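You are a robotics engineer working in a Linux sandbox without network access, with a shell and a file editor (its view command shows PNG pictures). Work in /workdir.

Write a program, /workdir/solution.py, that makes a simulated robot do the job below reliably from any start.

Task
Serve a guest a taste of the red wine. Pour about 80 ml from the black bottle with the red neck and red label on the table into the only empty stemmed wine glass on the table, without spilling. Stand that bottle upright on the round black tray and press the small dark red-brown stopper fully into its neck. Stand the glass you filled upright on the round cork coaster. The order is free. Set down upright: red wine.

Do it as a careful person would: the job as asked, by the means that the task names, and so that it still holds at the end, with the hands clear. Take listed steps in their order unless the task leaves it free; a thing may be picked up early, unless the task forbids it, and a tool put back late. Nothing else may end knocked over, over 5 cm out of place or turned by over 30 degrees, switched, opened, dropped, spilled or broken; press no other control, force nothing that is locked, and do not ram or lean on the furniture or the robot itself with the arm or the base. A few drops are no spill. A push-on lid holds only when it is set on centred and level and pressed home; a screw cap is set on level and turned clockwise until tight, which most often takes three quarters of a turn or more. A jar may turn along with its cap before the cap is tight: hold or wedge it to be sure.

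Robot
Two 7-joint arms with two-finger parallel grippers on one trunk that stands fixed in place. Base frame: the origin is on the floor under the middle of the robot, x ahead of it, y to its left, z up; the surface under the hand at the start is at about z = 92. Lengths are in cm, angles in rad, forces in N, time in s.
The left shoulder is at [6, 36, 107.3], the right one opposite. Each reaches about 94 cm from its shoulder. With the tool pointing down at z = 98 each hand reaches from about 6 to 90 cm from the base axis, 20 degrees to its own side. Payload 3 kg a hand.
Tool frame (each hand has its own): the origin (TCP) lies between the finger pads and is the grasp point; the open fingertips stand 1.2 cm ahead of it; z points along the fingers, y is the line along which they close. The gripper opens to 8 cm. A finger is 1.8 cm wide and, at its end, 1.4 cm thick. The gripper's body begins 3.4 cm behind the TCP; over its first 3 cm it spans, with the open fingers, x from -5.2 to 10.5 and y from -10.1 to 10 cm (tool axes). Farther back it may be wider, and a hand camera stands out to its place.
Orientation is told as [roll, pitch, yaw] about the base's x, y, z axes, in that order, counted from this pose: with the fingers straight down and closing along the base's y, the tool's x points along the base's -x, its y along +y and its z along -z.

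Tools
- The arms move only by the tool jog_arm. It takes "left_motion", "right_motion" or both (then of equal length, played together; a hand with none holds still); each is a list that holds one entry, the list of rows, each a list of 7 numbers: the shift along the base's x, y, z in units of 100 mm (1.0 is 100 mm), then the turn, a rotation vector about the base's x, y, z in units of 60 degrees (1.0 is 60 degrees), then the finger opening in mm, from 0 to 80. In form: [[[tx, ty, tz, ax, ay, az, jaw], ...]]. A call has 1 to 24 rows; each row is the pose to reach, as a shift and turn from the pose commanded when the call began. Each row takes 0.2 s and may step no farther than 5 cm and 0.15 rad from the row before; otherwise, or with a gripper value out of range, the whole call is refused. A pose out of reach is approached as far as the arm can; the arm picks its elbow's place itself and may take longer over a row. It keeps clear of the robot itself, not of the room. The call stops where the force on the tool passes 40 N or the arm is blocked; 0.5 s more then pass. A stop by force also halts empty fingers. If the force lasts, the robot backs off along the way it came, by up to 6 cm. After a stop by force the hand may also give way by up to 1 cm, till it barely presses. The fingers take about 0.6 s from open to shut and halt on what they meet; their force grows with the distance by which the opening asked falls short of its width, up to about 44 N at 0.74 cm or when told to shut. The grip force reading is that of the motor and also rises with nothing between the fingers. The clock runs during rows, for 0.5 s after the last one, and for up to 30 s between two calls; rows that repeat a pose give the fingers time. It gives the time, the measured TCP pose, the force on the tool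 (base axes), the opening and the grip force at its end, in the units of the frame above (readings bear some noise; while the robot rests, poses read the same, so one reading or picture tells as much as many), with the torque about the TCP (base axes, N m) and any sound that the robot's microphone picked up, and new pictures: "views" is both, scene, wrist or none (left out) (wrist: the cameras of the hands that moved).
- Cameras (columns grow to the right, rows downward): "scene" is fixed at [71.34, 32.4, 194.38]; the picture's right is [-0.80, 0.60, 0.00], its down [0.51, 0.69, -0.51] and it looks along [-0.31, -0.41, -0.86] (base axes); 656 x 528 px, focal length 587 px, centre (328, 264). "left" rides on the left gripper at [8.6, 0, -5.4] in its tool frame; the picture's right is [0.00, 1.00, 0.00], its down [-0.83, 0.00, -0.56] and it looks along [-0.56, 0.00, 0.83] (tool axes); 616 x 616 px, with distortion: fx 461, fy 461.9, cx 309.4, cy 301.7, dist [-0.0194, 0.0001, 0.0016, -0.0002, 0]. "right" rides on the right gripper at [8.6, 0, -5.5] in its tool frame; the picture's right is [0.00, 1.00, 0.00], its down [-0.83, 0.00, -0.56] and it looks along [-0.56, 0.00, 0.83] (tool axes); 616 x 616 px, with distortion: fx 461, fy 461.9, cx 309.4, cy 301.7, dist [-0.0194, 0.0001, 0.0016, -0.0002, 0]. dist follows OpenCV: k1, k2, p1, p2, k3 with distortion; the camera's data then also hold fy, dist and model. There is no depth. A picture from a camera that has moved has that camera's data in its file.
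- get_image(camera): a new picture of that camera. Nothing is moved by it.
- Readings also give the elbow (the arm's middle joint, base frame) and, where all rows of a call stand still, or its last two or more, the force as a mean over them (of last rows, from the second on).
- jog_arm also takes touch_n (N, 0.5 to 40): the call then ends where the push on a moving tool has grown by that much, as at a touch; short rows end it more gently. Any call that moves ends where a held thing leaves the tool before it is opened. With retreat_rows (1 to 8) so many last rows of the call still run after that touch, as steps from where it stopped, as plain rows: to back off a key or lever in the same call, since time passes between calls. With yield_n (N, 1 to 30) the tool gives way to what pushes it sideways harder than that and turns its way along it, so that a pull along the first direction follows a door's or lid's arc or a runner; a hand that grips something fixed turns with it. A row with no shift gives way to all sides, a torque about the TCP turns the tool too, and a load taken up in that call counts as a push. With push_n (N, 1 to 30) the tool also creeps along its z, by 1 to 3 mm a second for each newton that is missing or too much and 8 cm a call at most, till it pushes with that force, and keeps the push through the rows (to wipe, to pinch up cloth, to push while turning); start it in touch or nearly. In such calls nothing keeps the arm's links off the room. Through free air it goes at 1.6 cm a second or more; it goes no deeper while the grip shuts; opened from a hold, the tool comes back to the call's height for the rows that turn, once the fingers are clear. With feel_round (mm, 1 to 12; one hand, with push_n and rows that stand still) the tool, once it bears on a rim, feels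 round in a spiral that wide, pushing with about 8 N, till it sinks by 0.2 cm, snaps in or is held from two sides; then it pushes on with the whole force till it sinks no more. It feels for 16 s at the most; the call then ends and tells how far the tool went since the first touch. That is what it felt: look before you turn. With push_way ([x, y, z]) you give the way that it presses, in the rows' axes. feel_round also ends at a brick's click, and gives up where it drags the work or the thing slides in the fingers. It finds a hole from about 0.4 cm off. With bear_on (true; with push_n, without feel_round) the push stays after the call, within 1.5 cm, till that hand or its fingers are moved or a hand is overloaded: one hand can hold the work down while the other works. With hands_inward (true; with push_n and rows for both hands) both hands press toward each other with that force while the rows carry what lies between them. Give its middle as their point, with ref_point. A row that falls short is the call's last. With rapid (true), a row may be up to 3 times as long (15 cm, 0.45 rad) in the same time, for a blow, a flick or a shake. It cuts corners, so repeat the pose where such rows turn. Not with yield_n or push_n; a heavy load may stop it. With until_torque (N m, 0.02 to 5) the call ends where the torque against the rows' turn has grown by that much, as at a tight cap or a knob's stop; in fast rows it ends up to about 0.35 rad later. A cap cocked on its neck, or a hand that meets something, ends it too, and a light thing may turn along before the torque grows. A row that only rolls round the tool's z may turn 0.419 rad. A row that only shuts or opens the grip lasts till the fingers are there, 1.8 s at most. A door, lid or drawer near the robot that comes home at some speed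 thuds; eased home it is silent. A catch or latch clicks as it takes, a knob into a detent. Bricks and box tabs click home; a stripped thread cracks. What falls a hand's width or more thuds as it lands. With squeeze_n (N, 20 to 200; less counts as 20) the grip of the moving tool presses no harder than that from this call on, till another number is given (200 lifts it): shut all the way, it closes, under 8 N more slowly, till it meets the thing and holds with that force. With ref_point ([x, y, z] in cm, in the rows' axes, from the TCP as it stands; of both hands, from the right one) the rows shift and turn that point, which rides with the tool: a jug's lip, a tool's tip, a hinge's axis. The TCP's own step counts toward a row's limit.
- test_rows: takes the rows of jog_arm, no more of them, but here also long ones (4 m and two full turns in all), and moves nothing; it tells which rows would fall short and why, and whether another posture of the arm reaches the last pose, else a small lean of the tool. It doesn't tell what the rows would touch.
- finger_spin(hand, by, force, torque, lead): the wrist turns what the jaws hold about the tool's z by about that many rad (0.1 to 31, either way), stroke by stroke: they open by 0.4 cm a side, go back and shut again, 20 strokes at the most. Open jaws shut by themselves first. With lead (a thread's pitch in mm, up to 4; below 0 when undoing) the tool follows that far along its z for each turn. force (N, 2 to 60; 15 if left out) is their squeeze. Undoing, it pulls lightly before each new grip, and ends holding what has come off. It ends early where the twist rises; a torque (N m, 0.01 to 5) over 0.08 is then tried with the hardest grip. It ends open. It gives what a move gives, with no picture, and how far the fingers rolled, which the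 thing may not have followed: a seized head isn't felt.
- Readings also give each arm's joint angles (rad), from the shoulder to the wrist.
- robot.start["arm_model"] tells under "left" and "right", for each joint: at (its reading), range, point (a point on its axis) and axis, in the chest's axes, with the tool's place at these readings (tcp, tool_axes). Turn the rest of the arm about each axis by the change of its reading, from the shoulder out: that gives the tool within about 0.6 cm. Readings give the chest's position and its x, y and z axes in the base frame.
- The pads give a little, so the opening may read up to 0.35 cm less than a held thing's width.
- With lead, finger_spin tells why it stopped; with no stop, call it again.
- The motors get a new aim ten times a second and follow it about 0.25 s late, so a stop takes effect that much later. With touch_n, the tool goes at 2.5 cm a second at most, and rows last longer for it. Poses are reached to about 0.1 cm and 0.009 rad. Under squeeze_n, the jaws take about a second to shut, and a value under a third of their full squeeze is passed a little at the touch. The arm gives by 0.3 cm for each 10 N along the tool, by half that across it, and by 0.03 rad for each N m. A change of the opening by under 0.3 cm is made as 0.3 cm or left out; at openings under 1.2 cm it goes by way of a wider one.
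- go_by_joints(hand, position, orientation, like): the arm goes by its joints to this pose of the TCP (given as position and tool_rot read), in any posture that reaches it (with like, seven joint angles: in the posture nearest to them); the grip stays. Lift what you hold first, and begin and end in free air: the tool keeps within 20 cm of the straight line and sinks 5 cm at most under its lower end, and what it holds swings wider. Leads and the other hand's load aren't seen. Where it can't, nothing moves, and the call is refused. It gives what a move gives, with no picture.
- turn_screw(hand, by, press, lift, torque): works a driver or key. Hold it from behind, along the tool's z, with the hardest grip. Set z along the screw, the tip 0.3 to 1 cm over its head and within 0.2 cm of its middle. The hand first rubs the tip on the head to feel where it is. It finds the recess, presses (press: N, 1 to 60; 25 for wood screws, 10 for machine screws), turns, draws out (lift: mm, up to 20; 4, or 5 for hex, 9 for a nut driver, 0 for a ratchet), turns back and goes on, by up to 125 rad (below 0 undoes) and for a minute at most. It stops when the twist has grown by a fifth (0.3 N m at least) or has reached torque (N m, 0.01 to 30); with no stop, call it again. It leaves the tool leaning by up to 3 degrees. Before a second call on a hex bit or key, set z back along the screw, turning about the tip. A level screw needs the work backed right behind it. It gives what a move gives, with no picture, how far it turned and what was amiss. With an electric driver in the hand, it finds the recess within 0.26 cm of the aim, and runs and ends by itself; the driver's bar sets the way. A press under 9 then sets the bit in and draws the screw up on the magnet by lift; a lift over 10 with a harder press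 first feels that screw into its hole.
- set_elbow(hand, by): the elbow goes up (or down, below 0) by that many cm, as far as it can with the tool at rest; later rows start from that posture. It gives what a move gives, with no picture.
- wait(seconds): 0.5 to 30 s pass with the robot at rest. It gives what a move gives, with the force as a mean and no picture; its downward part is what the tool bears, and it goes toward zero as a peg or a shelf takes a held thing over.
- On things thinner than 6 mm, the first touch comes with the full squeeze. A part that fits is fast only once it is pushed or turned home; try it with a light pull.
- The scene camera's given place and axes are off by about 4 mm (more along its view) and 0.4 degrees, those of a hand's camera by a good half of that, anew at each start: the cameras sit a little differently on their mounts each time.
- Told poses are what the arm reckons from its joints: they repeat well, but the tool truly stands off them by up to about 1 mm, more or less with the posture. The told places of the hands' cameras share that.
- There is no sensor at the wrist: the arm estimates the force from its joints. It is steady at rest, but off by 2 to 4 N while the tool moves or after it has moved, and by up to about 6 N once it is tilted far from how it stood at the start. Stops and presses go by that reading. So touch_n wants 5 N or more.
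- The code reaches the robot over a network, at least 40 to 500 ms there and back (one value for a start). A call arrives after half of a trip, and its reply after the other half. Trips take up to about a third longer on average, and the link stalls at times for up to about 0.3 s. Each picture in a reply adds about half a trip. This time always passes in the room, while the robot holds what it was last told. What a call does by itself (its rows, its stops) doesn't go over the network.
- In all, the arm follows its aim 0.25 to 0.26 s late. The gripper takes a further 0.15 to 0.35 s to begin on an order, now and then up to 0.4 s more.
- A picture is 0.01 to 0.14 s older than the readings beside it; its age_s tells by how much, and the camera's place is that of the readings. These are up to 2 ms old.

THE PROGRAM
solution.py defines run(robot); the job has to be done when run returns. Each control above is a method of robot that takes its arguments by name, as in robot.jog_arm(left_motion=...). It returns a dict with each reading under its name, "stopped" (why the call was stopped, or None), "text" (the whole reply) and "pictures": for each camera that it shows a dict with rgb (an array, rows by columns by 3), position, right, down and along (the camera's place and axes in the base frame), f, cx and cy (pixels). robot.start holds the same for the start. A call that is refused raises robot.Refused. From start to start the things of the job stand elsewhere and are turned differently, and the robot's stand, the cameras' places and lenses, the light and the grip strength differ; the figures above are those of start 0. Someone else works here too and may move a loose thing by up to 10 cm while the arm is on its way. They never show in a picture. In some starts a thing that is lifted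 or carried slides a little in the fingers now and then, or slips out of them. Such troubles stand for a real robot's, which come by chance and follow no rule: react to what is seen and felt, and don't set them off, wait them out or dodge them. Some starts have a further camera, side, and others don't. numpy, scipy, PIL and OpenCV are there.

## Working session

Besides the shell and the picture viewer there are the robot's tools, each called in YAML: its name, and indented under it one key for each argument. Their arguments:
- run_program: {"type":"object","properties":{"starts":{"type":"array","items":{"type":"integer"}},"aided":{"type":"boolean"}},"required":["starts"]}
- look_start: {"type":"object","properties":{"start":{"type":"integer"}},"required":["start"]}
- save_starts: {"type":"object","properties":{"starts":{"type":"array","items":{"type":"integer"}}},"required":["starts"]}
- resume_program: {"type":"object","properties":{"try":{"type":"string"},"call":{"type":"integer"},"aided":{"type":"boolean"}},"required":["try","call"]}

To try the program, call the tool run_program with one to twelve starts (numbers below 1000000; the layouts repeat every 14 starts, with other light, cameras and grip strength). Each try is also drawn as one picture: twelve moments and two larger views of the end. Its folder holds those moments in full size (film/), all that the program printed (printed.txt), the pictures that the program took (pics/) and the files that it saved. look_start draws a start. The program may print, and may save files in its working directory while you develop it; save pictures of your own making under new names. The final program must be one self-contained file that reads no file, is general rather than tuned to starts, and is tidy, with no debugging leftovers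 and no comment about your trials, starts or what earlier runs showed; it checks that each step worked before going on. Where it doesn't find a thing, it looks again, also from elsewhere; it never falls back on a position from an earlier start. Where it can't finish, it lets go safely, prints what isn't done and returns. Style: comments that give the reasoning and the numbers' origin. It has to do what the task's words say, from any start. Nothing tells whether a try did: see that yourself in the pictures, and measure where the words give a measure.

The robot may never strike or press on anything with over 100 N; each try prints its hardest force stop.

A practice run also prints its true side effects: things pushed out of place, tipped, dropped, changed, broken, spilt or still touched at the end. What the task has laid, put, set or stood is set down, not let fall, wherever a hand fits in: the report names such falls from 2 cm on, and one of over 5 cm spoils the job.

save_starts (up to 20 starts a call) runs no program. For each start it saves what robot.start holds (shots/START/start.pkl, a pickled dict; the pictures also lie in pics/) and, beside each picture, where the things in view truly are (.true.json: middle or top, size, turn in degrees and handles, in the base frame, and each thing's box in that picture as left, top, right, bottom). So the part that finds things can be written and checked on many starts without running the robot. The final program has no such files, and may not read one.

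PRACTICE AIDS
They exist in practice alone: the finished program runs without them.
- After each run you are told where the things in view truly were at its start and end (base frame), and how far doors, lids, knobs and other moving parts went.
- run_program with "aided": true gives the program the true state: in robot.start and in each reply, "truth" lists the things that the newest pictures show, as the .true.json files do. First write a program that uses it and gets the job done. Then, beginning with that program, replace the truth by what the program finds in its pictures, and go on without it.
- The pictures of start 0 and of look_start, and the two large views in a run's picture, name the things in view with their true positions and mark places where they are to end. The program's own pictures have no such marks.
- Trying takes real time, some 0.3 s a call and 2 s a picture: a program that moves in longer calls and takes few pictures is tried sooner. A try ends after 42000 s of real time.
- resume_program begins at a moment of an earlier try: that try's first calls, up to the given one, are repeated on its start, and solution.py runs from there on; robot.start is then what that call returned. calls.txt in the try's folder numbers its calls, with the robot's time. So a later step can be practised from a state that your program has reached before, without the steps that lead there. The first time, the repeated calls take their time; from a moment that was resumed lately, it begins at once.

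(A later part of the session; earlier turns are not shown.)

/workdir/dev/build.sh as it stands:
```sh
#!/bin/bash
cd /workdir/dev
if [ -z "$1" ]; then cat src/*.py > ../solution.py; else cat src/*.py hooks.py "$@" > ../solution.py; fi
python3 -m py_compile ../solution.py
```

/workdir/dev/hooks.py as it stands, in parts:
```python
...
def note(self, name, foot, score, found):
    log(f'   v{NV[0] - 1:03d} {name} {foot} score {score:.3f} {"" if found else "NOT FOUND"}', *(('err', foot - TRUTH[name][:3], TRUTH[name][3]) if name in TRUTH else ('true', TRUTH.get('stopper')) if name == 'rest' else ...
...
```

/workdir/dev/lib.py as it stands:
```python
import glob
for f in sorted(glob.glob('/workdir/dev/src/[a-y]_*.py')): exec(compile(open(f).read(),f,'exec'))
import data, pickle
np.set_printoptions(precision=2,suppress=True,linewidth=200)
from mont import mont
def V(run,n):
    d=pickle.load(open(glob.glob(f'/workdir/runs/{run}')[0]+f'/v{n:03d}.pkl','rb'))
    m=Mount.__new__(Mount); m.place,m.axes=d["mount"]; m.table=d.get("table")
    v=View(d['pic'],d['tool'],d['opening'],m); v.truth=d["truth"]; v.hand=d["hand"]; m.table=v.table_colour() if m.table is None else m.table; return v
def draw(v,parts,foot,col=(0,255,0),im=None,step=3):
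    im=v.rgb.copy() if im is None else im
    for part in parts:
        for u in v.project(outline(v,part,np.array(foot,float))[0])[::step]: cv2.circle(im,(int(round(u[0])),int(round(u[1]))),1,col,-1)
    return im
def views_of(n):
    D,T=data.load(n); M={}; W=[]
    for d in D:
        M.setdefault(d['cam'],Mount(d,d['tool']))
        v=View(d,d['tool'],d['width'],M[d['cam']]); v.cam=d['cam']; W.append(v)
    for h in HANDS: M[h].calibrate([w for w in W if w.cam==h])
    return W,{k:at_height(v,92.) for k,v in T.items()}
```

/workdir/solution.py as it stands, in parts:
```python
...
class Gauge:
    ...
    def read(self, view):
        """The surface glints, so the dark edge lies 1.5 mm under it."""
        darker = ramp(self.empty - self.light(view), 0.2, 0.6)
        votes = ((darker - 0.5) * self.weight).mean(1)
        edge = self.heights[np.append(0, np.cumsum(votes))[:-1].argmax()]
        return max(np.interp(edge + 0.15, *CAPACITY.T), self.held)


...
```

```bash
cd /workdir/dev; sed -n 1,330p src/g_job.py
```

```text
# ---------------------------------------------------------------- the job

# How each thing is taken from above.
#   height: of the TCP; width: what the jaws then read; touch: the force that ends a set-down.
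#   looks: places (back, up) from the grasp where the hand stops to look on its way in.
# The glass is taken just under its rim, where it is narrow enough for the 8 cm jaws,
# and only with 25 N. The camera is on top there, so that it looks down on the rim.
GRIPS = {
    "glass": dict(hands=("left", "right"), height=GLASS_H - 0.7, dips=(60, 75, 45, 35), roll=180,
                  squeeze=25, width=7.35, touch=5, looks=[(0, 14), (0, 4.5)]),
    "bottle": dict(hands=("right", "left"), height=29.5, dips=(15,), roll=180,
                   squeeze=200, width=3.0, touch=10, looks=[(13, 9), (4, 0)]),
    "stopper": dict(hands=("left", "right"), height=STOPPER_H - 0.6, dips=(90, 100, 80, 110, 70), roll=0,
                    squeeze=200, width=3.1, touch=5, looks=[(0, 20), (0, 6.9)]),
}
SUPPORT = {"tray": TRAY_FLOOR, "coaster": COASTER_H}
TRANSIT = 46.0      # TCP height for long moves: they may sink 5 cm, and the hand still clears the bottle
CARRY = 4.5         # a carried foot passes over the tray's 2.4 cm rim, yet hasn't far to fall
MOVED_BY = 13.0     # others move a thing by 10 cm at most
# Where glass and bottle stand on the tray (ahead, left of its middle, as the pouring hand
# sees it). The floor has 12.6 cm radius, and the 20 cm wide palms need 14 cm between them.
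ON_TRAY = {"glass": (1.0, 7.6), "bottle": (-1.0, -6.0)}
WITHIN_TRAY = 8.5   # so far from the middle, the bottle's foot is still wholly on the tray's floor
ON_COASTER = 1.0    # and the glass's foot wholly on the coaster
ROUNDS, SURVEYS = 12, 5     # the most that one step may take
HOVER = 3.5         # the plug's tip over the mouth; from there the camera sees both
MOUTH = [[(33.3, 0.95)], [(32.85, 1.6), (33.15, 1.55), (33.35, 1.35)]]      # the black bore and the lip
FINGERTIP = 1.2     # ahead of the TCP
LYING_GRIP = 1.8    # TCP height at a fallen stopper; the tilted fingertips then clear the table by 3 mm


class Job:
    def __init__(self, robot):
        self.arms = Arms(robot)
        self.at = {}                        # each thing's foot
        self.floor = TABLE_Z
        self.room = None
        self.surveys, self.unsure = 0, True
        self.sought = dict(THINGS)          # how each thing looks by now
        self.load = {}                      # hand: (thing, the height it is held at, the pose it was lifted from)
        self.grasp, self.failed = None, []  # the latest grasp planned, and those that came to nothing
        self.poured, self.dry, self.corked = 0.0, False, False

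    @property
    def served(self):
        return self.poured > SERVING - SHORTFALL or self.dry

    def off(self, name, target):
        """How far a thing stands from the middle of the tray or coaster."""
        return length(self.at[name][:2] - self.at[target][:2]) if name in self.at and target in self.at else np.inf

    # ------------------------------------------------------------ looking

    def survey(self):
        """Look at the whole table from above; each further survey looks from other places."""
        arms, z = self.arms, self.floor + TRANSIT
        aside = 6 * toward(130 * self.surveys) * (self.surveys > 0)
        views = {hand: [] for hand in HANDS}
        if self.surveys == 0:
            views = {hand: [arms.view(hand, arms.robot.start["pictures"][hand])] for hand in HANDS}
        else:
            self.park("right")
        self.surveys += 1
        for hand, x, y, heading, dip in (("left", 46, 24, 0, 70), ("right", 46, -22, 0, 70), ("right", 66, -26, 0, 54),
                                         ("left", 66, 24, 0, 54), ("left", 62, 0, -20, 54)):
            self.go(hand, [np.array([x + aside[0], y + aside[1], z + 2, heading, dip, 180])])
            views[hand].append(arms.look(hand, settle=False))
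            if (hand, x) == ("right", 66):
                self.park("right")
        for hand in HANDS:
            arms.mounts[hand].calibrate(views[hand])
        views = views["left"] + views["right"]
        for name in self.sought:
            if not self.seek(name, views):
                raise Trouble(f"the {name} wasn't found")
            if name == "tray" and self.room is None:
                # Triangulation is good to 0.5 cm, so only a clear difference overrules the told height.
                seen = refine(views, THINGS[name]["parts"], self.at[name], 2.5, free_height=True)[0]
                if abs(seen[2] - self.floor) > 1.0:
                    self.floor, self.at[name] = seen[2], seen
        self.room = Room(views, self.at, self.floor, {hand: arms.chains[hand].shoulder for hand in HANDS})
        self.unsure = False

    def seek(self, name, views):
        """Find a thing anywhere if it still looks as it did at first, else near its last place."""
        if self.locate(name, views, anywhere=self.sought[name] is THINGS[name]):
            return True
        if name not in self.at:
            return False
        # The survey's views may miss what was set down near the robot.
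        own = self.overlook(self.free_for(name), name)
        return self.locate(name, [own]) or name == "stopper" and self.rest_of_stopper([own, *views], 40)

    def ground(self, xy):
        """The height of what a thing standing at this place stands on."""
        for name, radius in (("tray", 12.6), ("coaster", 5.0)):
            if name in self.at and length(xy - self.at[name][:2]) < radius:
                return self.floor + SUPPORT[name]
        return self.floor

    def locate(self, name, views, anywhere=False):
        """Find a thing in these views, near its last place or anywhere, and note where it is."""
        thing, box, floor, taken = self.sought[name], AREA, self.floor, []
        if not anywhere:
            x, y, floor = self.at[name]
            box = (x - MOVED_BY, x + MOVED_BY, y - MOVED_BY, y + MOVED_BY)
            taken = [self.at["bottle"]] if name == "glass" else []
        foot, score = find(views, thing, floor, box, taken)
        if name not in SUPPORT and self.ground(foot[:2]) != floor:
            foot = refine(views, thing["parts"], at_height(foot[:2], self.ground(foot[:2])))[0]
        found = score >= (thing.get("least_in_survey", thing["least"]) if anywhere else thing["least"])
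        self.note(name, foot, score, found)
        if found:
            self.at[name] = foot
        return found

    def rest_of_stopper(self, views, reach):
        """Find the stopper however it lies, and note where. Returns its tilt and heading, or None."""
        score, foot, *rest = find_rest(views, self.ground, self.at, reach)
        self.note("rest", np.append(foot, rest), score, score > 0.33)
        if score < 0.33:                    # a true fit gives 0.6 or more, and 0.4 if it leans on something
            return None
        self.at["stopper"] = foot
        return rest

    def note(self, *a): pass

    def park(self, hand):
        """Swing an idle arm out to its own side."""
        chain = self.arms.chains[hand]
        heading = 62.0 * chain.side
        pose = np.array([*(chain.shoulder[:2] + 40 * toward(heading)), self.floor + TRANSIT, heading, 60, 180])
        if length(pose[:3] - self.arms.tool(hand)[0]) > 2:
            self.arms.travel(hand, [pose])

    def go(self, hand, way):
        """Travel to the start of a way; if the other arm bars the move, it is parked first."""
        try:
            self.arms.travel(hand, way)
        except NoWay:
            if other_hand(hand) in self.load:
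                raise
            self.rise(other_hand(hand))
            self.park(other_hand(hand))
            self.arms.travel(hand, way)

    def free_for(self, name):
        """The hand that looks best at a thing's place; the other one is taken out of its way."""
        hand = "left" if self.at[name][1] > -12 else "right"
        self.park(other_hand(hand))
        return hand

    def overlook(self, hand, name):
        """A slanting view of a thing's place, in which a bowl doesn't hide what it stands on."""
        chain, xy = self.arms.chains[hand], self.at[name][:2]
        # The hand stays on its own side, so that the other one can work there meanwhile.
        # What is too far for fingers that point down is seen from farther back, with lifted ones.
        for dip, offset, distance in product((90, 70), (-45, -25, -65, 0, 25, -90, 50), (20, 28)):
            heading, back = chain.outward(xy) + offset * chain.side, distance + 0.6 * (90 - dip)
            pose = np.array([*(xy - back * toward(heading)), self.floor + TRANSIT + 4, heading, dip, 0])
            if length(pose[:3] - self.arms.tool(hand)[0]) < 1.5:
                return self.arms.look(hand, settle=False)
            if chain.entry([pose]):
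                self.go(hand, [pose])
                return self.arms.look(hand)
        raise Trouble(f"the {hand} camera can't be brought over the {name}")

    def confirm(self, hand, target, *names):
        """Look at the tray or coaster and at what should stand on it."""
        view = self.overlook(hand, target)
        for name in (target, *names):
            if not self.locate(name, [view]):
                raise Trouble(f"the {name} isn't to be seen where it was")

    # ------------------------------------------------------------ taking and setting down

    def posture(self, hand, name, pose):
        """Joint angles for a pose, unless it is out of reach or the forearm would meet the glass or bottle."""
        chain = self.arms.chains[hand]
        joints = chain.posture([pose])
        if joints is None or self.room.gaps(hand, name, *chain.balls(joints))[len(HAND_BALLS):].min() < 0.5:
            return None
        return joints

    def stances(self, hand, name, foot):
        """The poses within reach that hold a thing with its foot there, each with its cost."""
        grip, chain, found = GRIPS[name], self.arms.chains[hand], []
        # The fingers point outward from the shoulder, turned by an offset. The wrist has
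        # most freedom with level fingers turned by 40 degrees, and with steep ones by 15.
        offsets = np.arange(-90.0, 91, 15) if name == "stopper" else np.arange(-60.0, 61, 15)
        easiest = (40 if name == "bottle" else 15) * chain.side
        for dip in grip["dips"]:
            poses = np.array([[*(foot + grip["height"] * UP), chain.outward(foot[:2]) + offset, dip, grip["roll"]]
                              for offset in offsets])
            costs = self.room.crowding(hand, name, poses) + ((offsets - easiest) / 40) ** 2 + abs(dip - grip["dips"][0]) / 30
            for failed in self.failed:
                costs += 3 * (length(poses - failed) < 8)
            for cost, pose in zip(costs, poses):
                joints = self.posture(hand, name, pose) if cost < 40 else None
                if joints is not None:
                    found.append((cost + 5 * (joints[5] < BENT_WRIST) + 3 * abs(joints[2]), pose))
        return found

    def approach(self, name, pose):
        """The way in to a grasp: a pose at transit height, then those for looking."""
        way = [pose + [*(-back * toward(pose[3])), up, 0, 0, 0] for back, up in GRIPS[name]["looks"]]
        return [pose_at(at_height(way[0][:2], self.floor + TRANSIT), pose)] + way

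    def plan(self, name, goal):
        """A hand and the poses by which it takes a thing and brings it over the goal."""
        over, plans = at_height(goal[:2], max(goal[2], self.floor + CARRY)), []
        for hand in GRIPS[name]["hands"]:
            grasps, ends = self.stances(hand, name, self.at[name]), self.stances(hand, name, over)
            pairs = [(cost + more, grasp, end) for cost, grasp in grasps for more, end in ends if grasp[4] == end[4]]
            for cost, grasp, end in sorted(pairs, key=lambda pair: pair[0])[:40]:
                way = [self.approach(name, grasp)[0], grasp, end]
                if self.arms.chains[hand].entry(way):
                    plans.append((cost, hand, way))
                    break
            if plans and plans[0][0] < 8:       # roomy enough: the second hand needn't be asked
                break
        if not plans:
            raise Trouble(f"no hand can bring the {name} to its place")
        return min(plans, key=lambda plan: plan[0])[1:]

    def take(self, name, goal):
        """Grasp a thing, looking again and again on the way in.

        Returns the hand that holds it and the pose that would hold it over the goal.
        """
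        arms, grip = self.arms, GRIPS[name]
        for _ in range(4):
            hand, way = self.plan(name, goal)
            if name == "bottle":
                self.overlook(other_hand(hand), "tray")     # a held bottle hides the tray from its own camera
            else:
                self.park(other_hand(hand))
            self.grasp = way[1]
            self.go(hand, way)
            if self.home_in(hand, name, way[1]):
                arms.grip(hand, grip["squeeze"], grip["width"])
                self.load[hand] = name, grip["height"], arms.pose[hand].copy()
                if self.sought[name] is THINGS["glass"]:
                    self.sought[name] = MOVED_GLASS
                return hand, way[-1]
            self.rise(hand)
        raise Trouble(f"the {name} keeps moving")

    def home_in(self, hand, name, grasp):
        """Bring the open jaws round a thing; False if it has moved so far that a new plan is due."""
        def grasp_now():
            return np.append(self.at[name] + GRIPS[name]["height"] * UP, grasp[3:])

        last = len(GRIPS[name]["looks"])
        for stage in [*range(last), last, last, last]:
            before = self.at[name]
            pose = self.approach(name, grasp_now())[stage]
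            if length(pose[:3] - self.arms.pose[hand][:3]) > 0.1:
                self.arms.follow(hand, [pose])
            view = self.arms.look(hand)
            # From high up, a slanted hand's camera looks past what is straight below.
            if stage < last and view.shows(circle(before + GRIPS[name]["height"] * UP, 3.0)).mean() < 0.7:
                continue
            if not self.locate(name, [view]):
                raise Trouble(f"the {name} isn't to be seen under the hand")
            if length(self.at[name][:2] - grasp[:2]) > 2.5:
                return False
            if stage == last and length(self.at[name] - before) < 0.2:
                break
        self.close_in(hand, name, [self.approach(name, grasp_now())[last], grasp_now()])
        return True

    def close_in(self, hand, name, way):
        """The last, slow part of the way to a grasp."""
        self.arms.jaw[hand] = STOPPER_JAW if name == "stopper" else 80
        if self.arms.follow(hand, way, pace=1.0, touch_n=7):
            raise Trouble(f"the hand met something on its way round the {name}")

    def rise(self, hand):
        """Take an empty hand up to transit height; level fingers first draw back from what is between them."""
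        arms, pose = self.arms, self.arms.pose[hand]
        if pose[2] > self.floor + TRANSIT - 1:
            return
        if pose[4] < 30:
            pose = pose - [*(7 * toward(pose[3])), 0, 0, 0, 0]
            arms.follow(hand, [pose])
        # Far out, the arm only gets that high by coming in as well, once it is over the bottle's
        # top or as high as it gets there.
        inward, top = -toward(arms.chains[hand].outward(pose[:2])), self.floor + TRANSIT
        knees = [pose_at(at_height(pose[:2], z), pose) for z in np.arange(top - 8, pose[2], -2)] + [pose]
        tops = [pose_at(at_height(pose[:2] + by * inward, top), pose) for by in range(0, 24, 4)]
        arms.follow(hand, [arms.first_in_reach(hand, knees, 0.7), arms.first_in_reach(hand, tops, 0.9)], pace=4.5)

    def sag(self, hand):
        """How far the load has sunk in the fingers since it was grasped, by the hand's own camera."""
        name = self.load[hand][0]
        view, height = self.arms.look(hand, settle=False), GRIPS[name]["height"]
        # The bottle's neck is so near the camera that its edges are sought in a coarser picture.
        factor, play = (2, 0.3) if name == "bottle" else (1, 0.15)
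        sags = np.arange(-1.5, BULK[name][-1][1] - height + FINGERTIP, 0.07)
        aside = at_height(grid((-play, play + 0.01, -play, play + 0.01), 0.15).reshape(-1, 1, 2), 0.0)
        fit = edge_fit([view.shrunk(factor)], self.sought[name]["parts"], view.tool[0] - height * UP,
                       (aside - sags[:, None] * UP).reshape(-1, 3))
        sag = sags[fit.argmax() % len(sags)]
        self.note("sag", np.array([sag]), fit.max(), True)
        return sag

    def lift(self, hand, to):
        """Lift the load till its foot is at that height, and see that it has come along."""
        name, height, origin = self.load[hand]
        self.arms.shift(hand, (to + height - self.arms.pose[hand][2]) * UP, pace=1.0)
        sag = max(self.sag(hand), 0)
        self.load[hand] = name, height + sag, origin
        if sag > 1.2:
            raise Slipped(f"the {name} slid {sag:.1f} cm through the fingers")

    def carry(self, hand, end, short=0.0):
        """Take the load to a pose, or to that far short of it, round whatever stands in the way."""
        name, height, _ = self.load[hand]
        way = self.room.route(hand, name, self.arms.pose[hand], end, height)
        way = way[length(way[:, :2] - end[:2]) >= short]
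        if len(way):
            self.arms.follow(hand, way, pace=2.5, spin=4.0)

    def sink(self, hand):
        """Lower the load till it touches. Returns how high its foot then is; None if it met nothing."""
        arms, (name, height, origin) = self.arms, self.load[hand]
        lowest = self.floor - 1.0 + origin[2] - self.ground(origin[:2])     # 1 cm too low, had nothing slid
        proud = np.inf
```

```bash
cd /workdir/dev; sed -n 331,700p src/g_job.py
```

```text
        # The force estimate may jump as the arm sets off, so an early touch has to come twice.
        for _ in range(3):
            if not arms.shift(hand, (lowest - arms.pose[hand][2]) * UP, pace=0.45, touch_n=GRIPS[name]["touch"]):
                return None
            before, proud = proud, arms.pose[hand][2] - height - self.ground(arms.pose[hand][:2])
            if proud < 0.5 or before - proud < 0.2:
                break
        return proud

    def put(self, hand):
        """Sink the load till it stands, let go and withdraw."""
        arms, name = self.arms, self.load[hand][0]
        xy, proud = arms.pose[hand][:2], self.sink(hand)
        if proud is None:
            raise Trouble(f"the {name} met nothing to stand on")
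        if proud > 1.8:                     # the tray's rim stands 2 cm over its floor
            raise Trouble(f"something is in the way under the {name}")
        self.at[name] = at_height(xy, self.ground(xy))
        arms.release(hand)
        del self.load[hand]
        self.grasp = None
        self.rise(hand)

    def bring(self, name, target, offset, tolerance):
        """See to it that the glass or bottle stands on the target, at that offset from its middle."""
        arms = self.arms

        def goal():
            return self.at[target] + at_height(offset, SUPPORT[target])

        for _ in range(4):
            if length(self.at[name] - goal()) < tolerance:
                return
            hand, end = self.take(name, goal())
            watcher = other_hand(hand) if name == "bottle" else hand
            # Within the tray there is no rim to get over.
            within = target == "tray" and length(self.at[name] - self.at[target]) < 9
            clear = self.floor + (2.5 if within else CARRY)
            self.lift(hand, clear)
            # Look again from 13 cm off, before the rim and before the load hides the target, and over it.
            for short in (13, 0, 0, 0):
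                end[:3] = at_height(goal()[:2], arms.pose[hand][2])
                self.carry(hand, end, short)
                if short:
                    self.load[hand] = name, GRIPS[name]["height"] + max(self.sag(hand), 0), self.load[hand][2]
                    arms.shift(hand, max(clear + self.load[hand][1] - end[2], 0) * UP)
                self.locate(target, [arms.look(watcher)])
                if not short and length(goal()[:2] - end[:2]) < 0.5:
                    break
            self.put(hand)
            self.confirm(watcher, target, name)
        raise Trouble(f"the {name} doesn't stay on the {target}")

    def put_back(self, hand):
        """Stand the load where it was taken from."""
        arms, (_, height, origin) = self.arms, self.load[hand]
        if length(arms.pose[hand][:2] - origin[:2]) > 2.5:
            over = pose_at(at_height(origin[:2], max(self.floor + CARRY + height, arms.pose[hand][2])), origin)
            arms.shift(hand, (over[2] - arms.pose[hand][2]) * UP)
            self.carry(hand, over)
        low = self.ground(origin[:2]) + height + 2.5
        if arms.pose[hand][2] > low + 3:
            arms.follow(hand, [pose_at(at_height(origin[:2], low), origin)])
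        self.put(hand)

    def let_go(self):
        """After a trouble: free both hands and bring them up."""
        arms = self.arms
        for hand in HANDS[::-1]:
            try:
                if hand in self.load and arms.held[hand] is not None:
                    self.put_back(hand)
            except Trouble as trouble:
                print(f"While letting go, {trouble}.")
                # It isn't dropped from a height: it is sunk till it rests on whatever is there.
                if arms.held[hand] is not None:
                    self.sink(hand)
            if hand in self.load:           # it will be sought where it left the hand
                xy = arms.pose[hand][:2]
                self.at[self.load.pop(hand)[0]] = at_height(xy, self.ground(xy))
            arms.release(hand)
            self.rise(hand)

    # ------------------------------------------------------------ a fallen stopper

    def plan_site(self, hand, dip):
        """The way down to a roomy spot where the hand, at that dip, can set the stopper."""
        chain, sites = self.arms.chains[hand], self.room.sites()
        # Level fingers reach the table from 42 cm out; the steeper they are, the less far they reach.
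        distance = length(sites - chain.shoulder[:2])
        sites = sites[(distance > 42) & (distance < 100 - 0.45 * dip)]
        poses = np.array([[*xy, self.floor + RESTS[0], chain.outward(xy) + offset * chain.side, dip, 180]
                          for xy, offset in product(sites, (15, 45))]).reshape(-1, 6)
        if len(poses):
            costs = self.room.crowding(hand, "stopper", poses) + length(poses[:, :2] - self.at["stopper"][:2]) / 15
            for pose in poses[np.argsort(costs)[:min(20, (costs < 12).sum())]]:
                way = [pose + [0, 0, TRANSIT - RESTS[0], 0, 0, 0], pose + [0, 0, 2, 0, 0, 0]]
                if self.posture(hand, "stopper", pose) is not None and chain.entry(way):
                    return way
        return None

    def plan_tipping(self, tilt, heading):
        """A hand, its way down to take the lying stopper, and its way on to a site.

        Near the table the hand can swing from a dip of 112 to one of 31 degrees, which rights
        a stopper whose head points to the camera's side. Any lesser swing, or a grasp from
        end to end, at least moves it to where there is room for the whole one.
        """
        # Beside the tray's rim the fingers fit in only if they close along it.
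        plans, radial = [], bearing(self.at["stopper"] - self.at["tray"]) - heading
        for hand, turned, dip in product(HANDS, (0, 90, 180, 270, radial, radial + 180), (112, 100, 90, 75)):
            # From end to end, its middle lies 8 mm from that of its head.
            shift = -0.8 * abs(np.sin(np.radians(turned)) * np.sin(np.radians(tilt))) * toward(heading)
            grasp = np.array([*(self.at["stopper"] + at_height(shift, LYING_GRIP)), heading + turned, dip, 180])
            swing = tilt * {0: 1, 180: -1}.get(turned, 0) if tilt < 180 else tilt
            last = np.clip(dip - swing, 31, 112)
            cost = self.room.crowding(hand, "stopper", grasp[None])[0]
            if cost < TOUCHING and self.posture(hand, "stopper", grasp) is not None:
                cost += (tilt - abs(dip - last)) / 3 + abs(dip - 90) / 20 + 5 * (turned % 90 != 0)
                plans.append((cost, hand, grasp, last))
        for (_, hand, grasp, last), lean in product(sorted(plans, key=lambda plan: plan[0]), (0, -25, 25)):
            # High up the arm reaches less far, unless the hand leans outward.
            way = [grasp + [0, 0, up, 0, 0, 0] for up in (TRANSIT - LYING_GRIP, 12, 5, 0)]
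            way[0][4] += lean
            onward = self.arms.chains[hand].entry(way) and self.plan_site(hand, last)
            if onward:
                return hand, way, onward
        raise Trouble("no hand can get at the fallen stopper")

    def tip_up(self, tilt, heading):
        """Turn the lying stopper toward upright, unless a close look belies its pose. Returns a new view of it."""
        arms = self.arms
        planned, (hand, way, onward) = self.at["stopper"], self.plan_tipping(tilt, heading)
        self.park(other_hand(hand))
        self.go(hand, way)
        arms.follow(hand, way[1:2])
        view = arms.look(hand)
        rest = self.rest_of_stopper([view], MOVED_BY)
        off, turned = (self.at["stopper"] - planned)[:2], (rest[1] - heading + 180) % 360 - 180 if rest else 0
        if not rest or rest[0] != tilt or length(off) > 2.5 or abs(turned) > 20:
            self.rise(hand)
            return view
        self.close_in(hand, "stopper", np.add(way[2:], [*off, 0, turned, 0, 0]))
        arms.grip(hand, 200, 3.45)              # 3.1 cm across, up to 3.9 from corner to corner
        self.load[hand] = "stopper", RESTS[0], arms.pose[hand].copy()
        arms.follow(hand, way[2::-1])
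        self.go(hand, onward)
        arms.follow(hand, onward[1:])
        self.put(hand)
        return arms.look(hand)

    def stand_stopper(self):
        """See that the stopper stands on its plug, with room for a hand. From 19 degrees of lean on, it rights itself."""
        rest = self.rest_of_stopper([self.overlook(self.free_for("stopper"), "stopper")], 25)
        if self.off("stopper", "tray") < 13:        # it has fallen on the tray, between bottle and glass
            away = self.at["tray"][:2] - self.at["stopper"][:2]
            self.bring("glass", "coaster", np.zeros(2), ON_COASTER)
            self.bring("bottle", "tray", 7 * toward(bearing(away)), 1.2)
        for _ in range(8):
            if rest is None or rest[0] == 0:
                return
            rest = self.rest_of_stopper([self.tip_up(*rest)], 25)
        raise Trouble("the stopper doesn't stay upright")

    # ------------------------------------------------------------ the steps

    def serve(self):
        """Bring glass and bottle to the tray, and pour."""
        if self.served:
            return
        pour = Pour(self)
        # The tall bottle would bar the glass's way; it goes first only if it crowds the glass.
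        crowded = length(self.at["bottle"] - self.at["glass"]) < 17
        for name in ("bottle", "glass") if crowded else ("glass", "bottle"):
            ahead, left = ON_TRAY[name]
            self.bring(name, "tray", ahead * toward(pour.heading) + left * toward(pour.heading + 90), 1.2)
        pour.run()

    def plug_miss(self, view, depth):
        """How far the bore lies from the tip of the plug, which hangs that far under the TCP.

        Both are found in one picture, so the camera's own errors drop out.
        """
        tip, free = view.tool[0] - depth * UP, view.free
        head = tip + rings([(1.6, 1.7), (STOPPER_H, 1.7)])
        view.free = free * (1 - view.cover(head))
        tip = refine([view], [PLUG], tip, 0.3)[0]
        view.free = free * (1 - view.cover(np.vstack([head, circle(tip, 1.0)])))
        self.at["bottle"] = refine([view], MOUTH, self.at["bottle"], 0.5)[0]
        self.note("plug", np.append(tip - view.tool[0], self.at["bottle"][:2] - tip[:2]), 0, True)
        return self.at["bottle"][:2] - tip[:2]

    def insert(self, hand):
        """Push the held stopper into the neck. The bore forgives 1 mm, and the bottle is
        too light to feel round on, so after a miss the plug is lifted and aimed anew."""
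        arms, height = self.arms, GRIPS["stopper"]["height"]
        lip, depth, snaps = self.at["bottle"][2] + BOTTLE_H, height, arms.snaps
        for attempt in range(12):
            view = arms.look(hand)
            if not self.locate("bottle", [view]):
                raise Trouble("the bottle's mouth isn't to be seen")
            off = at_height(self.at["bottle"][:2] - view.tool[0][:2], 0.0)
            if length(off) > 0.8:
                arms.shift(hand, off)
                continue
            # Should the pictures mislead, later attempts are spread round their aim.
            xy = view.tool[0][:2] + self.plug_miss(view, depth) + 0.13 * toward(137.0 * attempt) * (attempt > 3)
            if not arms.follow(hand, [pose_at(at_height(xy, lip + height + 1.3), arms.pose[hand])], pace=1.0, touch_n=6):
                arms.follow(hand, [pose_at(at_height(xy, lip + depth + 0.5), arms.pose[hand])], pace=0.4, touch_n=6)
                arms.settle(hand, xy)
            # The fit takes up to 25 N, read with some 3 N of error. The pads hold little more, so
            # the full push is kept for a plug that has begun: on the lip it would slide out of them.
            for force, rows in ((20, 8), (30, 14), (30, 14)):
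                level = arms.push(hand, force, rows)
                sunk = height + self.sag(hand) - (level - lip)
                self.note("pushed", np.array([force, level - lip, sunk]), arms.snaps - snaps, True)
                # A plug that is 1 cm in stands by itself.
                if arms.snaps > snaps or force == 30 and sunk > 1.0 and level - lip < depth - 1.0:
                    return
                if sunk < 0.4:
                    break
            depth = level - lip                     # it stood on the lip, however it has slid
            arms.shift(hand, HOVER * UP, pace=1.0)
        raise Trouble("the stopper doesn't go into the neck")

    def press_home(self, hand):
        """Press on the stopper's top with shut fingers, and check its seat by their height."""
        arms = self.arms
        top = self.at["bottle"] + (BOTTLE_H + STOPPER_H - PLUG_H + FINGERTIP) * UP
        over = at_height(top[:2], max(top[2] + 2, arms.pose[hand][2]))
        arms.follow(hand, [pose_at(over, arms.pose[hand]), pose_at(top + 2 * UP, arms.pose[hand])])
        arms.jaw[hand] = 0
        arms.stand(hand, 3)
        proud = arms.push(hand, 30, 18) - top[2]
        self.note("proud", np.array([proud]), 0, True)
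        arms.shift(hand, 2 * UP)
        arms.release(hand)
        if abs(proud) > 0.3:
            raise Trouble(f"the stopper's top is {proud:.1f} cm off its seat")

    def stopper(self):
        """Set the stopper into the neck of the bottle on the tray and press it home."""
        if self.corked:
            return
        arms, hand = self.arms, "left"
        self.bring("bottle", "tray", np.zeros(2), WITHIN_TRAY)
        if "stopper" in self.at:
            self.stand_stopper()
            hand, end = self.take("stopper", self.at["bottle"] + (BOTTLE_H + HOVER) * UP)
            self.lift(hand, self.floor + CARRY)
            arms.shift(hand, (end[2] - arms.pose[hand][2]) * UP)
            self.carry(hand, end)
            self.insert(hand)
            arms.release(hand)
            del self.load[hand], self.sought["stopper"], self.at["stopper"]
            self.sought["bottle"] = STOPPERED_BOTTLE
        else:
            self.confirm(hand, "tray", "bottle")
        self.press_home(hand)
        self.corked = True
        self.rise(hand)

    def deliver(self):
        """Take the glass to the coaster, give the bottle the middle of the tray, and see that both stay."""
        for _ in range(3):
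            self.bring("glass", "coaster", np.zeros(2), ON_COASTER)
            self.bring("bottle", "tray", np.zeros(2), 2.0)
            self.confirm(self.free_for("coaster"), "coaster", "glass")
            if self.off("glass", "coaster") < ON_COASTER:
                return
        raise Trouble("the glass doesn't stay on the coaster")

    def persist(self, step):
        """Try a step till it is done; each round goes on from what is done already. Returns whether it is."""
        last_survey = self.surveys + SURVEYS
        for _ in range(ROUNDS):
            try:
                if self.unsure:
                    self.survey()
                step()
                return True
            except Trouble as trouble:
                print(f"Trouble: {trouble}.")
                # A slip only calls for a new grasp; after any other trouble the table is looked at afresh.
                self.unsure = not isinstance(trouble, Slipped)
                if self.unsure and self.grasp is not None:
                    self.failed.append(self.grasp)
            self.let_go()
            if self.surveys >= last_survey:
                break
        return False

    def undone(self):
        checks = {f"pouring {SERVING:.0f} ml (the glass holds {self.poured:.0f} ml)": abs(self.poured - SERVING) < 2 * SHORTFALL,
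                  "standing the bottle on the tray": self.off("bottle", "tray") < WITHIN_TRAY,
                  "pressing the stopper in": self.corked,
                  "standing the glass on the coaster": self.off("glass", "coaster") < ON_COASTER}
        return [step for step, done in checks.items() if not done]


def run(robot):
    job = Job(robot)
    try:
        if job.persist(job.serve):
            if not job.persist(job.stopper):
                job.sought.pop("stopper", None)         # the guest gets the glass all the same
            job.persist(job.deliver)
    except Trouble as trouble:
        print(f"Stopping, because {trouble}.")
    for step in job.undone():
        print(f"Not done: {step}.")
    if not job.undone():
        print(f"Served {job.poured:.0f} ml.")
```

```bash
cd /workdir/dev; ./build.sh /dev/null; cat t25.py; cat t62.py; (time python3 t25.py > /tmp/t25_after3.txt) 2>&1 | tail -5; diff /tmp/t25_after2.txt /tmp/t25_after3.txt | head -60
```

```text
from lib import *
import time,sys
s=pickle.load(open('../shots/0/start.pkl','rb'))
class Rb: start=s
R=pickle.load(open('rooms.pkl','rb'))
for n,(D,T) in R.items():
    if sys.argv[1:] and str(n) not in sys.argv[1:]: continue
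    j=Job(Rb); j.at=dict(T); j.room=Room.__new__(Room); j.room.at=j.at; j.room.floor=92.; j.room.distance=D; j.room.shoulders={h:j.arms.chains[h].shoulder for h in HANDS}
    p=Pour(j); o=f'{n:2d}'
    def P(name,goal):
        t=time.time()
        try: h,w=j.plan(name,goal)
        except Trouble: return ' | NONE'
        c=j.arms.chains[h]; q=c.posture(w)
        j.at[name]=goal
        return f' | {h[0]} d{w[1][4]:.0f} {w[1][3]-c.outward(w[1][:2]):3.0f}>{w[2][3]-c.outward(w[2][:2]):3.0f} q3{q[2]:4.1f} q5{q[4]:4.1f} c{j.room.crowding(h,name,w[1][None])[0]:4.1f} {time.time()-t:.1f}s'
    for name,(a,l) in list(ON_TRAY.items())[::-1 if length(T['bottle']-T['glass'])<17 else 1]: o+=P(name,T['tray']+at_height(a*toward(p.heading)+l*toward(p.heading+90),.4))
    o+=P('stopper',j.at['bottle']+36.8*UP); del j.at['stopper']; o+=P('glass',T['coaster']+.6*UP); o+=P('bottle',T['tray']+.4*UP); print(o)
from lib import *
import time,sys
from multiprocessing import Pool
s=pickle.load(open('../shots/0/start.pkl','rb'))
class Rb: start=s
R=pickle.load(open('rooms.pkl','rb'))
RAD=dict(glass=4.5,bottle=4,stopper=2,coaster=5,tray=14.5)
def one(a):
    n,victim,ang=a; D,T=R[n]
    j=Job(Rb); j.at=dict(T); j.room=Room.__new__(Room); j.room.at=j.at; j.room.floor=92.; j.room.distance=D; j.room.shoulders={h:j.arms.chains[h].shoulder for h in HANDS}
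    j.at[victim]=p=T[victim]+at_height(10*toward(ang),0.)
    if p[0]-RAD[victim]<20.5 or p[0]>96: return
    if D[int(p[0]-AREA[0]),int(p[1]-AREA[2]),3:8].min()<RAD[victim]: return
    if any(length((p-q)[:2])<RAD[k]+RAD[victim]+0.5 for k,q in T.items() if k!=victim): return
    T=dict(j.at); pr=Pour(j); bad=[]
    def P(name,goal,check):
        if check:
            try: j.plan(name,goal)
            except Trouble: bad.append(name+('2' if 'stopper' not in j.at else ''))
        j.at[name]=goal
    for name,(a,l) in list(ON_TRAY.items())[::-1 if length(T['bottle']-T['glass'])<17 else 1]:
        P(name,T['tray']+at_height(a*toward(pr.heading)+l*toward(pr.heading+90),.4),victim in('glass','bottle','tray'))
    if victim=='tray':
        def pose(back, height=BODY_GRIP): return np.append(j.at["bottle"] + at_height(-back * toward(pr.heading), height), [pr.heading, 0, 180])
        if not j.arms.chains['right'].entry([pose(8, TRANSIT - 4), pose(8), pose(0.5), pr.pose(45), pr.pose(90)]): bad.append('pour')
        j.arms.travel=lambda *a:0; j.arms.follow=lambda *a,**k:0
        try: pr.watch()
        except Trouble: bad.append('watch')
    P('stopper',j.at['bottle']+36.8*UP,victim in('stopper','tray')); del j.at['stopper']
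    P('glass',T['coaster']+.6*UP,victim in('coaster','tray')); P('bottle',T['tray']+.4*UP,victim=='tray')
    return n,victim,p[:2].round(),bad
V_=sys.argv[1].split(',')
with Pool(2) as p:
    for r in p.imap(one,[(n,v,a+7*n) for v in V_ for n in R for a in range(0,360,60)]):
        if r: print(*r,flush=True)

real	2m50.053s
user	2m31.253s
sys	0m0.340s
1,14c1,14
<  0 | r d15 -30>-30 q3 0.0 q5-1.3 c 0.0 0.4s | l d60   0>  0 q3 0.0 q5-0.0 c 0.0 1.8s | l d90  15> 15 q3 0.0 q5 0.0 c 0.1 1.8s | l d60 -15> 15 q3-0.1 q5 0.1 c 0.0 1.4s | r d15 -30>-30 q3 0.0 q5-1.2 c 0.0 0.3s
<  1 | l d35  30> 30 q3 0.1 q5-0.7 c 0.0 1.5s | r d15 -30>-30 q3 0.0 q5-1.3 c 0.0 0.4s | l d90  15> 15 q3 0.0 q5 0.0 c 0.2 1.7s | l d60 -15> 15 q3-0.1 q5 0.1 c 0.0 1.4s | r d15 -30>-30 q3 0.0 q5-1.3 c 0.0 0.4s
<  2 | l d45  15> 30 q3 0.0 q5-0.3 c 0.5 1.5s | r d15 -30>-30 q3-0.0 q5-1.3 c 0.0 0.4s | l d100  15> 15 q3-0.0 q5 0.0 c 0.4 2.4s | l d60 -15> 15 q3-0.1 q5 0.1 c 0.0 1.3s | r d15 -30>-30 q3 0.0 q5-1.3 c 0.0 0.4s
<  3 | l d45  15> 30 q3 0.0 q5-0.3 c 0.0 4.7s | r d15 -30>-30 q3 0.0 q5-1.3 c 2.0 0.4s | l d100  15> 15 q3-0.0 q5 0.0 c 0.4 2.4s | l d60 -15> 30 q3-0.1 q5 0.1 c 0.0 1.4s | r d15 -30>-30 q3 0.0 q5-1.3 c 0.0 0.4s
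<  4 | r d60 -15>-15 q3-0.3 q5-0.1 c 0.0 8.4s | r d15 -45>-30 q3 0.1 q5-1.3 c 0.0 0.4s | l d90  30> 15 q3 0.0 q5 0.0 c 0.2 1.7s | l d60 -15> 15 q3-0.1 q5 0.1 c 0.0 1.4s | r d15 -30>-30 q3 0.0 q5-1.3 c 0.0 0.4s
<  5 | l d60  15> 15 q3 0.0 q5-0.2 c 0.0 1.5s | r d15 -45>-30 q3-0.1 q5-1.3 c 3.8 0.3s | l d100  30> 15 q3-0.0 q5 0.1 c 1.3 2.4s | l d75 -15> 15 q3-0.0 q5 0.1 c 1.2 1.7s | r d15 -30>-30 q3 0.0 q5-1.3 c 0.0 0.4s
<  6 | l d60  15> 15 q3 0.0 q5-0.2 c 0.0 1.5s | r d15 -30>-30 q3 0.0 q5-1.3 c 0.0 0.4s | l d90  15> 15 q3 0.0 q5 0.0 c 0.2 1.7s | l d60 -15> 15 q3-0.1 q5 0.1 c 0.0 1.3s | r d15 -30>-30 q3 0.0 q5-1.3 c 0.0 0.4s
<  7 | l d45   0> 30 q3 0.3 q5-0.2 c 0.0 5.3s | r d15 -30>-30 q3 0.0 q5-1.3 c 0.6 0.4s | l d90  15> 15 q3 0.1 q5 0.0 c 0.0 1.8s | l d45 -30> 15 q3-1.1 q5-0.2 c 0.0 1.5s | r d15 -30>-30 q3 0.0 q5-1.3 c 0.0 0.4s
<  8 | l d45  15> 30 q3 0.1 q5-0.3 c 0.0 5.1s | r d15 -30>-30 q3 0.0 q5-1.3 c 0.0 0.4s | l d90  15> 15 q3 0.0 q5 0.0 c 0.0 2.0s | l d75 -15> 30 q3-0.0 q5 0.1 c 0.5 1.4s | r d15 -30>-30 q3 0.0 q5-1.3 c 0.0 0.4s
<  9 | l d45  15> 30 q3 0.0 q5-0.3 c 0.3 1.5s | r d15  30> 30 q3-0.1 q5 1.3 c 0.5 1.0s | l d100  15> 15 q3-0.0 q5 0.0 c 0.4 2.7s | l d75  60> 15 q3 0.0 q5-0.2 c 1.1 1.6s | r d15 -30>-30 q3 0.0 q5-1.3 c 0.0 0.4s
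< 10 | r d15 -30>-30 q3 0.0 q5-1.3 c 0.0 0.3s | l d60  15>  0 q3 0.0 q5-0.2 c 0.0 1.6s | l d90  15> 15 q3 0.0 q5 0.0 c 0.2 1.8s | l d60 -15> 15 q3-0.1 q5 0.1 c 0.0 1.3s | r d15 -30>-30 q3 0.0 q5-1.3 c 0.0 0.4s
< 11 | l d35  15> 30 q3 0.3 q5-0.5 c 0.0 5.5s | r d15 -30>-30 q3-0.0 q5-1.3 c 0.0 0.4s | l d90  15> 15 q3 0.0 q5 0.0 c 0.2 1.5s | l d45 -30> 15 q3-0.8 q5-0.2 c 0.0 1.6s | r d15 -30>-30 q3 0.0 q5-1.3 c 0.0 0.4s
< 12 | l d60  15> 15 q3 0.0 q5-0.2 c 0.0 1.5s | r d15 -30>-30 q3 0.0 q5-1.3 c 0.0 0.4s | l d100  30> 15 q3-0.0 q5 0.1 c 0.4 1.9s | l d60 -15>  0 q3-0.1 q5 0.1 c 0.0 1.4s | r d15 -30>-30 q3 0.0 q5-1.3 c 0.0 0.4s
< 13 | r d60 -15>-15 q3-0.2 q5-0.1 c 0.0 8.6s | r d15 -45>-30 q3 0.1 q5-1.3 c 0.3 0.3s | l d90  15> 15 q3 0.0 q5 0.0 c 0.2 1.8s | l d60 -15> 15 q3-0.1 q5 0.1 c 0.0 1.5s | r d15 -30>-30 q3 0.0 q5-1.3 c 0.0 0.4s
---
>  0 | r d15 -30>-30 q3 0.0 q5-1.3 c 0.0 0.8s | l d60   0>  0 q3 0.0 q5-0.0 c 0.0 2.9s | l d90  15> 15 q3 0.0 q5 0.0 c 0.0 3.5s | l d60 -15> 15 q3-0.1 q5 0.1 c 0.0 2.0s | r d15 -30>-30 q3 0.0 q5-1.2 c 0.0 0.5s
>  1 | l d35  30> 30 q3 0.1 q5-0.7 c 0.0 3.2s | r d15 -30>-30 q3 0.0 q5-1.3 c 0.0 0.7s | l d90  15> 15 q3 0.0 q5 0.0 c 0.0 5.4s | l d60 -15> 15 q3-0.1 q5 0.1 c 0.0 2.6s | r d15 -30>-30 q3 0.0 q5-1.3 c 0.0 0.5s
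>  2 | l d45  15> 30 q3 0.0 q5-0.3 c 0.5 2.1s | r d15 -30>-30 q3-0.0 q5-1.3 c 0.0 0.5s | l d100  15> 15 q3-0.0 q5 0.0 c 0.4 3.5s | l d60 -15> 15 q3-0.1 q5 0.1 c 0.0 1.6s | r d15 -30>-30 q3 0.0 q5-1.3 c 0.0 0.5s
>  3 | l d45  15> 30 q3 0.0 q5-0.3 c 0.0 6.3s | r d15 -30>-30 q3 0.0 q5-1.3 c 2.0 0.5s | l d100  15> 15 q3-0.0 q5 0.0 c 0.4 4.0s | l d60 -15> 30 q3-0.1 q5 0.1 c 0.0 2.0s | r d15 -30>-30 q3 0.0 q5-1.3 c 0.0 0.5s
>  4 | r d60 -15>-15 q3-0.3 q5-0.1 c 0.0 12.3s | r d15 -45>-30 q3 0.1 q5-1.3 c 0.0 0.5s | l d90  30> 15 q3 0.0 q5 0.0 c 0.2 2.7s | l d60 -15> 15 q3-0.1 q5 0.1 c 0.0 1.8s | r d15 -30>-30 q3 0.0 q5-1.3 c 0.0 0.5s
>  5 | l d60  15> 15 q3 0.0 q5-0.2 c 0.0 1.9s | r d15 -45>-30 q3-0.1 q5-1.3 c 3.8 0.4s | l d100  30> 15 q3-0.0 q5 0.1 c 1.3 4.0s | l d75 -15> 15 q3-0.0 q5 0.1 c 1.2 2.4s | r d15 -30>-30 q3 0.0 q5-1.3 c 0.0 0.5s
>  6 | l d60  15> 15 q3 0.0 q5-0.2 c 0.0 2.1s | r d15 -30>-30 q3 0.0 q5-1.3 c 0.0 0.9s | l d90  15> 15 q3 0.0 q5 0.0 c 0.0 3.0s | l d60 -15> 15 q3-0.1 q5 0.1 c 0.0 1.7s | r d15 -30>-30 q3 0.0 q5-1.3 c 0.0 0.5s
>  7 | l d45   0> 30 q3 0.3 q5-0.2 c 0.0 6.8s | r d15 -30>-30 q3 0.0 q5-1.3 c 0.6 0.5s | l d90  15> 15 q3 0.1 q5 0.0 c 0.0 4.5s | l d45 -30> 15 q3-1.1 q5-0.2 c 0.0 2.8s | r d15 -30>-30 q3 0.0 q5-1.3 c 0.0 0.5s
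>  8 | l d45  15> 30 q3 0.1 q5-0.3 c 0.0 8.2s | r d15 -30>-30 q3 0.0 q5-1.3 c 0.0 0.5s | l d90  15> 15 q3 0.0 q5 0.0 c 0.0 3.3s | l d75 -15> 30 q3-0.0 q5 0.1 c 0.5 1.9s | r d15 -30>-30 q3 0.0 q5-1.3 c 0.0 0.5s
>  9 | l d45  15> 30 q3 0.0 q5-0.3 c 0.3 2.0s | r d15  30> 30 q3-0.1 q5 1.3 c 0.5 1.4s | l d100  15> 15 q3-0.0 q5 0.0 c 0.4 4.1s | l d75  60> 15 q3 0.0 q5-0.2 c 1.1 2.1s | r d15 -30>-30 q3 0.0 q5-1.3 c 0.0 0.6s
> 10 | r d15 -30>-30 q3 0.0 q5-1.3 c 0.0 0.4s | l d60  15>  0 q3 0.0 q5-0.2 c 0.0 2.6s | l d90  15> 15 q3 0.0 q5 0.0 c 0.0 3.1s | l d60 -15> 15 q3-0.1 q5 0.1 c 0.0 1.7s | r d15 -30>-30 q3 0.0 q5-1.3 c 0.0 0.5s
> 11 | l d35  15> 30 q3 0.3 q5-0.5 c 0.0 7.2s | r d15 -30>-30 q3-0.0 q5-1.3 c 0.0 0.5s | l d90  15> 15 q3 0.0 q5 0.0 c 0.2 2.9s | l d45 -30> 15 q3-0.8 q5-0.2 c 0.0 1.9s | r d15 -30>-30 q3 0.0 q5-1.3 c 0.0 0.5s
> 12 | l d60  15> 15 q3 0.0 q5-0.2 c 0.0 1.8s | r d15 -30>-30 q3 0.0 q5-1.3 c 0.0 0.5s | l d100  15> 15 q3-0.0 q5 0.0 c 0.5 3.1s | l d60 -15>  0 q3-0.1 q5 0.1 c 0.0 1.8s | r d15 -30>-30 q3 0.0 q5-1.3 c 0.0 0.5s
> 13 | r d60 -15>-15 q3-0.2 q5-0.1 c 0.0 15.6s | r d15 -45>-30 q3 0.1 q5-1.3 c 0.3 0.6s | l d90  15> 15 q3 0.0 q5 0.0 c 0.0 3.4s | l d60 -15> 15 q3-0.1 q5 0.1 c 0.0 2.0s | r d15 -30>-30 q3 0.0 q5-1.3 c 0.0 0.6s
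```

```bash
cd /workdir/dev; diff <(sed -E 's/ c ?[0-9.]+ [0-9.]+s//g' /tmp/t25_after2.txt) <(sed -E 's/ c ?[0-9.]+ [0-9.]+s//g' /tmp/t25_after3.txt) && echo same; grep -n "note(" src/*.py
```

```text
13c13
< 12 | l d60  15> 15 q3 0.0 q5-0.2 | r d15 -30>-30 q3 0.0 q5-1.3 | l d100  30> 15 q3-0.0 q5 0.1 | l d60 -15>  0 q3-0.1 q5 0.1 | r d15 -30>-30 q3 0.0 q5-1.3
---
> 12 | l d60  15> 15 q3 0.0 q5-0.2 | r d15 -30>-30 q3 0.0 q5-1.3 | l d100  15> 15 q3-0.0 q5 0.0 | l d60 -15>  0 q3-0.1 q5 0.1 | r d15 -30>-30 q3 0.0 q5-1.3
src/f_pour.py:85:        job.note("bottle", job.at["bottle"], 0, True)
src/f_pour.py:113:        job.note("glass", foot, fit, True)
src/f_pour.py:125:        job.note("slide", np.append(slide, shifts[score.argmax()] @ axes), score.max(), True)
src/f_pour.py:148:            job.note("flow", np.array([times[-1], self.tilt, amounts[-1], job.poured, rate, cycle]), 0, True)
src/f_pour.py:175:            job.note("poured", np.array([job.poured]), 0, True)
src/g_job.py:113:        self.note(name, foot, score, found)
src/g_job.py:121:        self.note("rest", np.append(foot, rest), score, score > 0.33)
src/g_job.py:127:    def note(self, *a): pass
src/g_job.py:306:        self.note("sag", np.array([sag]), fit.max(), True)
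src/g_job.py:520:        self.note("plug", np.append(tip - view.tool[0], self.at["bottle"][:2] - tip[:2]), 0, True)
src/g_job.py:546:                self.note("pushed", np.array([force, level - lip, sunk]), arms.snaps - snaps, True)
src/g_job.py:565:        self.note("proud", np.array([proud]), 0, True)
```

```bash
cd /workdir/dev; cat > build.sh <<'EOF'
#!/bin/bash
cd /workdir/dev
if [ -z "$1" ]; then
python3 - <<'PY'
import glob, re
t = ''.join(open(f).read() for f in sorted(glob.glob('src/*.py')))
t = t.replace("    def note(self, *a): pass\n\n", "")
t = re.sub(r"^ *(job|self)\.note\(.*\n", "", t, flags=re.M)
open('../solution.py', 'w').write(t)
PY
else cat src/*.py hooks.py "$@" > ../solution.py; fi
python3 -m py_compile ../solution.py
EOF
./build.sh; grep -n "note" ../solution.py; awk '{ if (length($0) > 120) print FILENAME": "FNR": "length($0) }' ../solution.py | wc -l; python3 -m pyflakes ../solution.py 2>&1 | head; ./build.sh z4.py; timeout 500 python3 t62.py stopper | grep -v '\[\]'
```

```text
8:Lengths are in cm, forces in N and angles in degrees unless noted. Heights of things
1139:        """Find a thing in these views, near its last place or anywhere, and note where it is."""
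1154:        """Find the stopper however it lies, and note where. Returns its tilt and heading, or None."""
9
python3.13: No module named pyflakes
```

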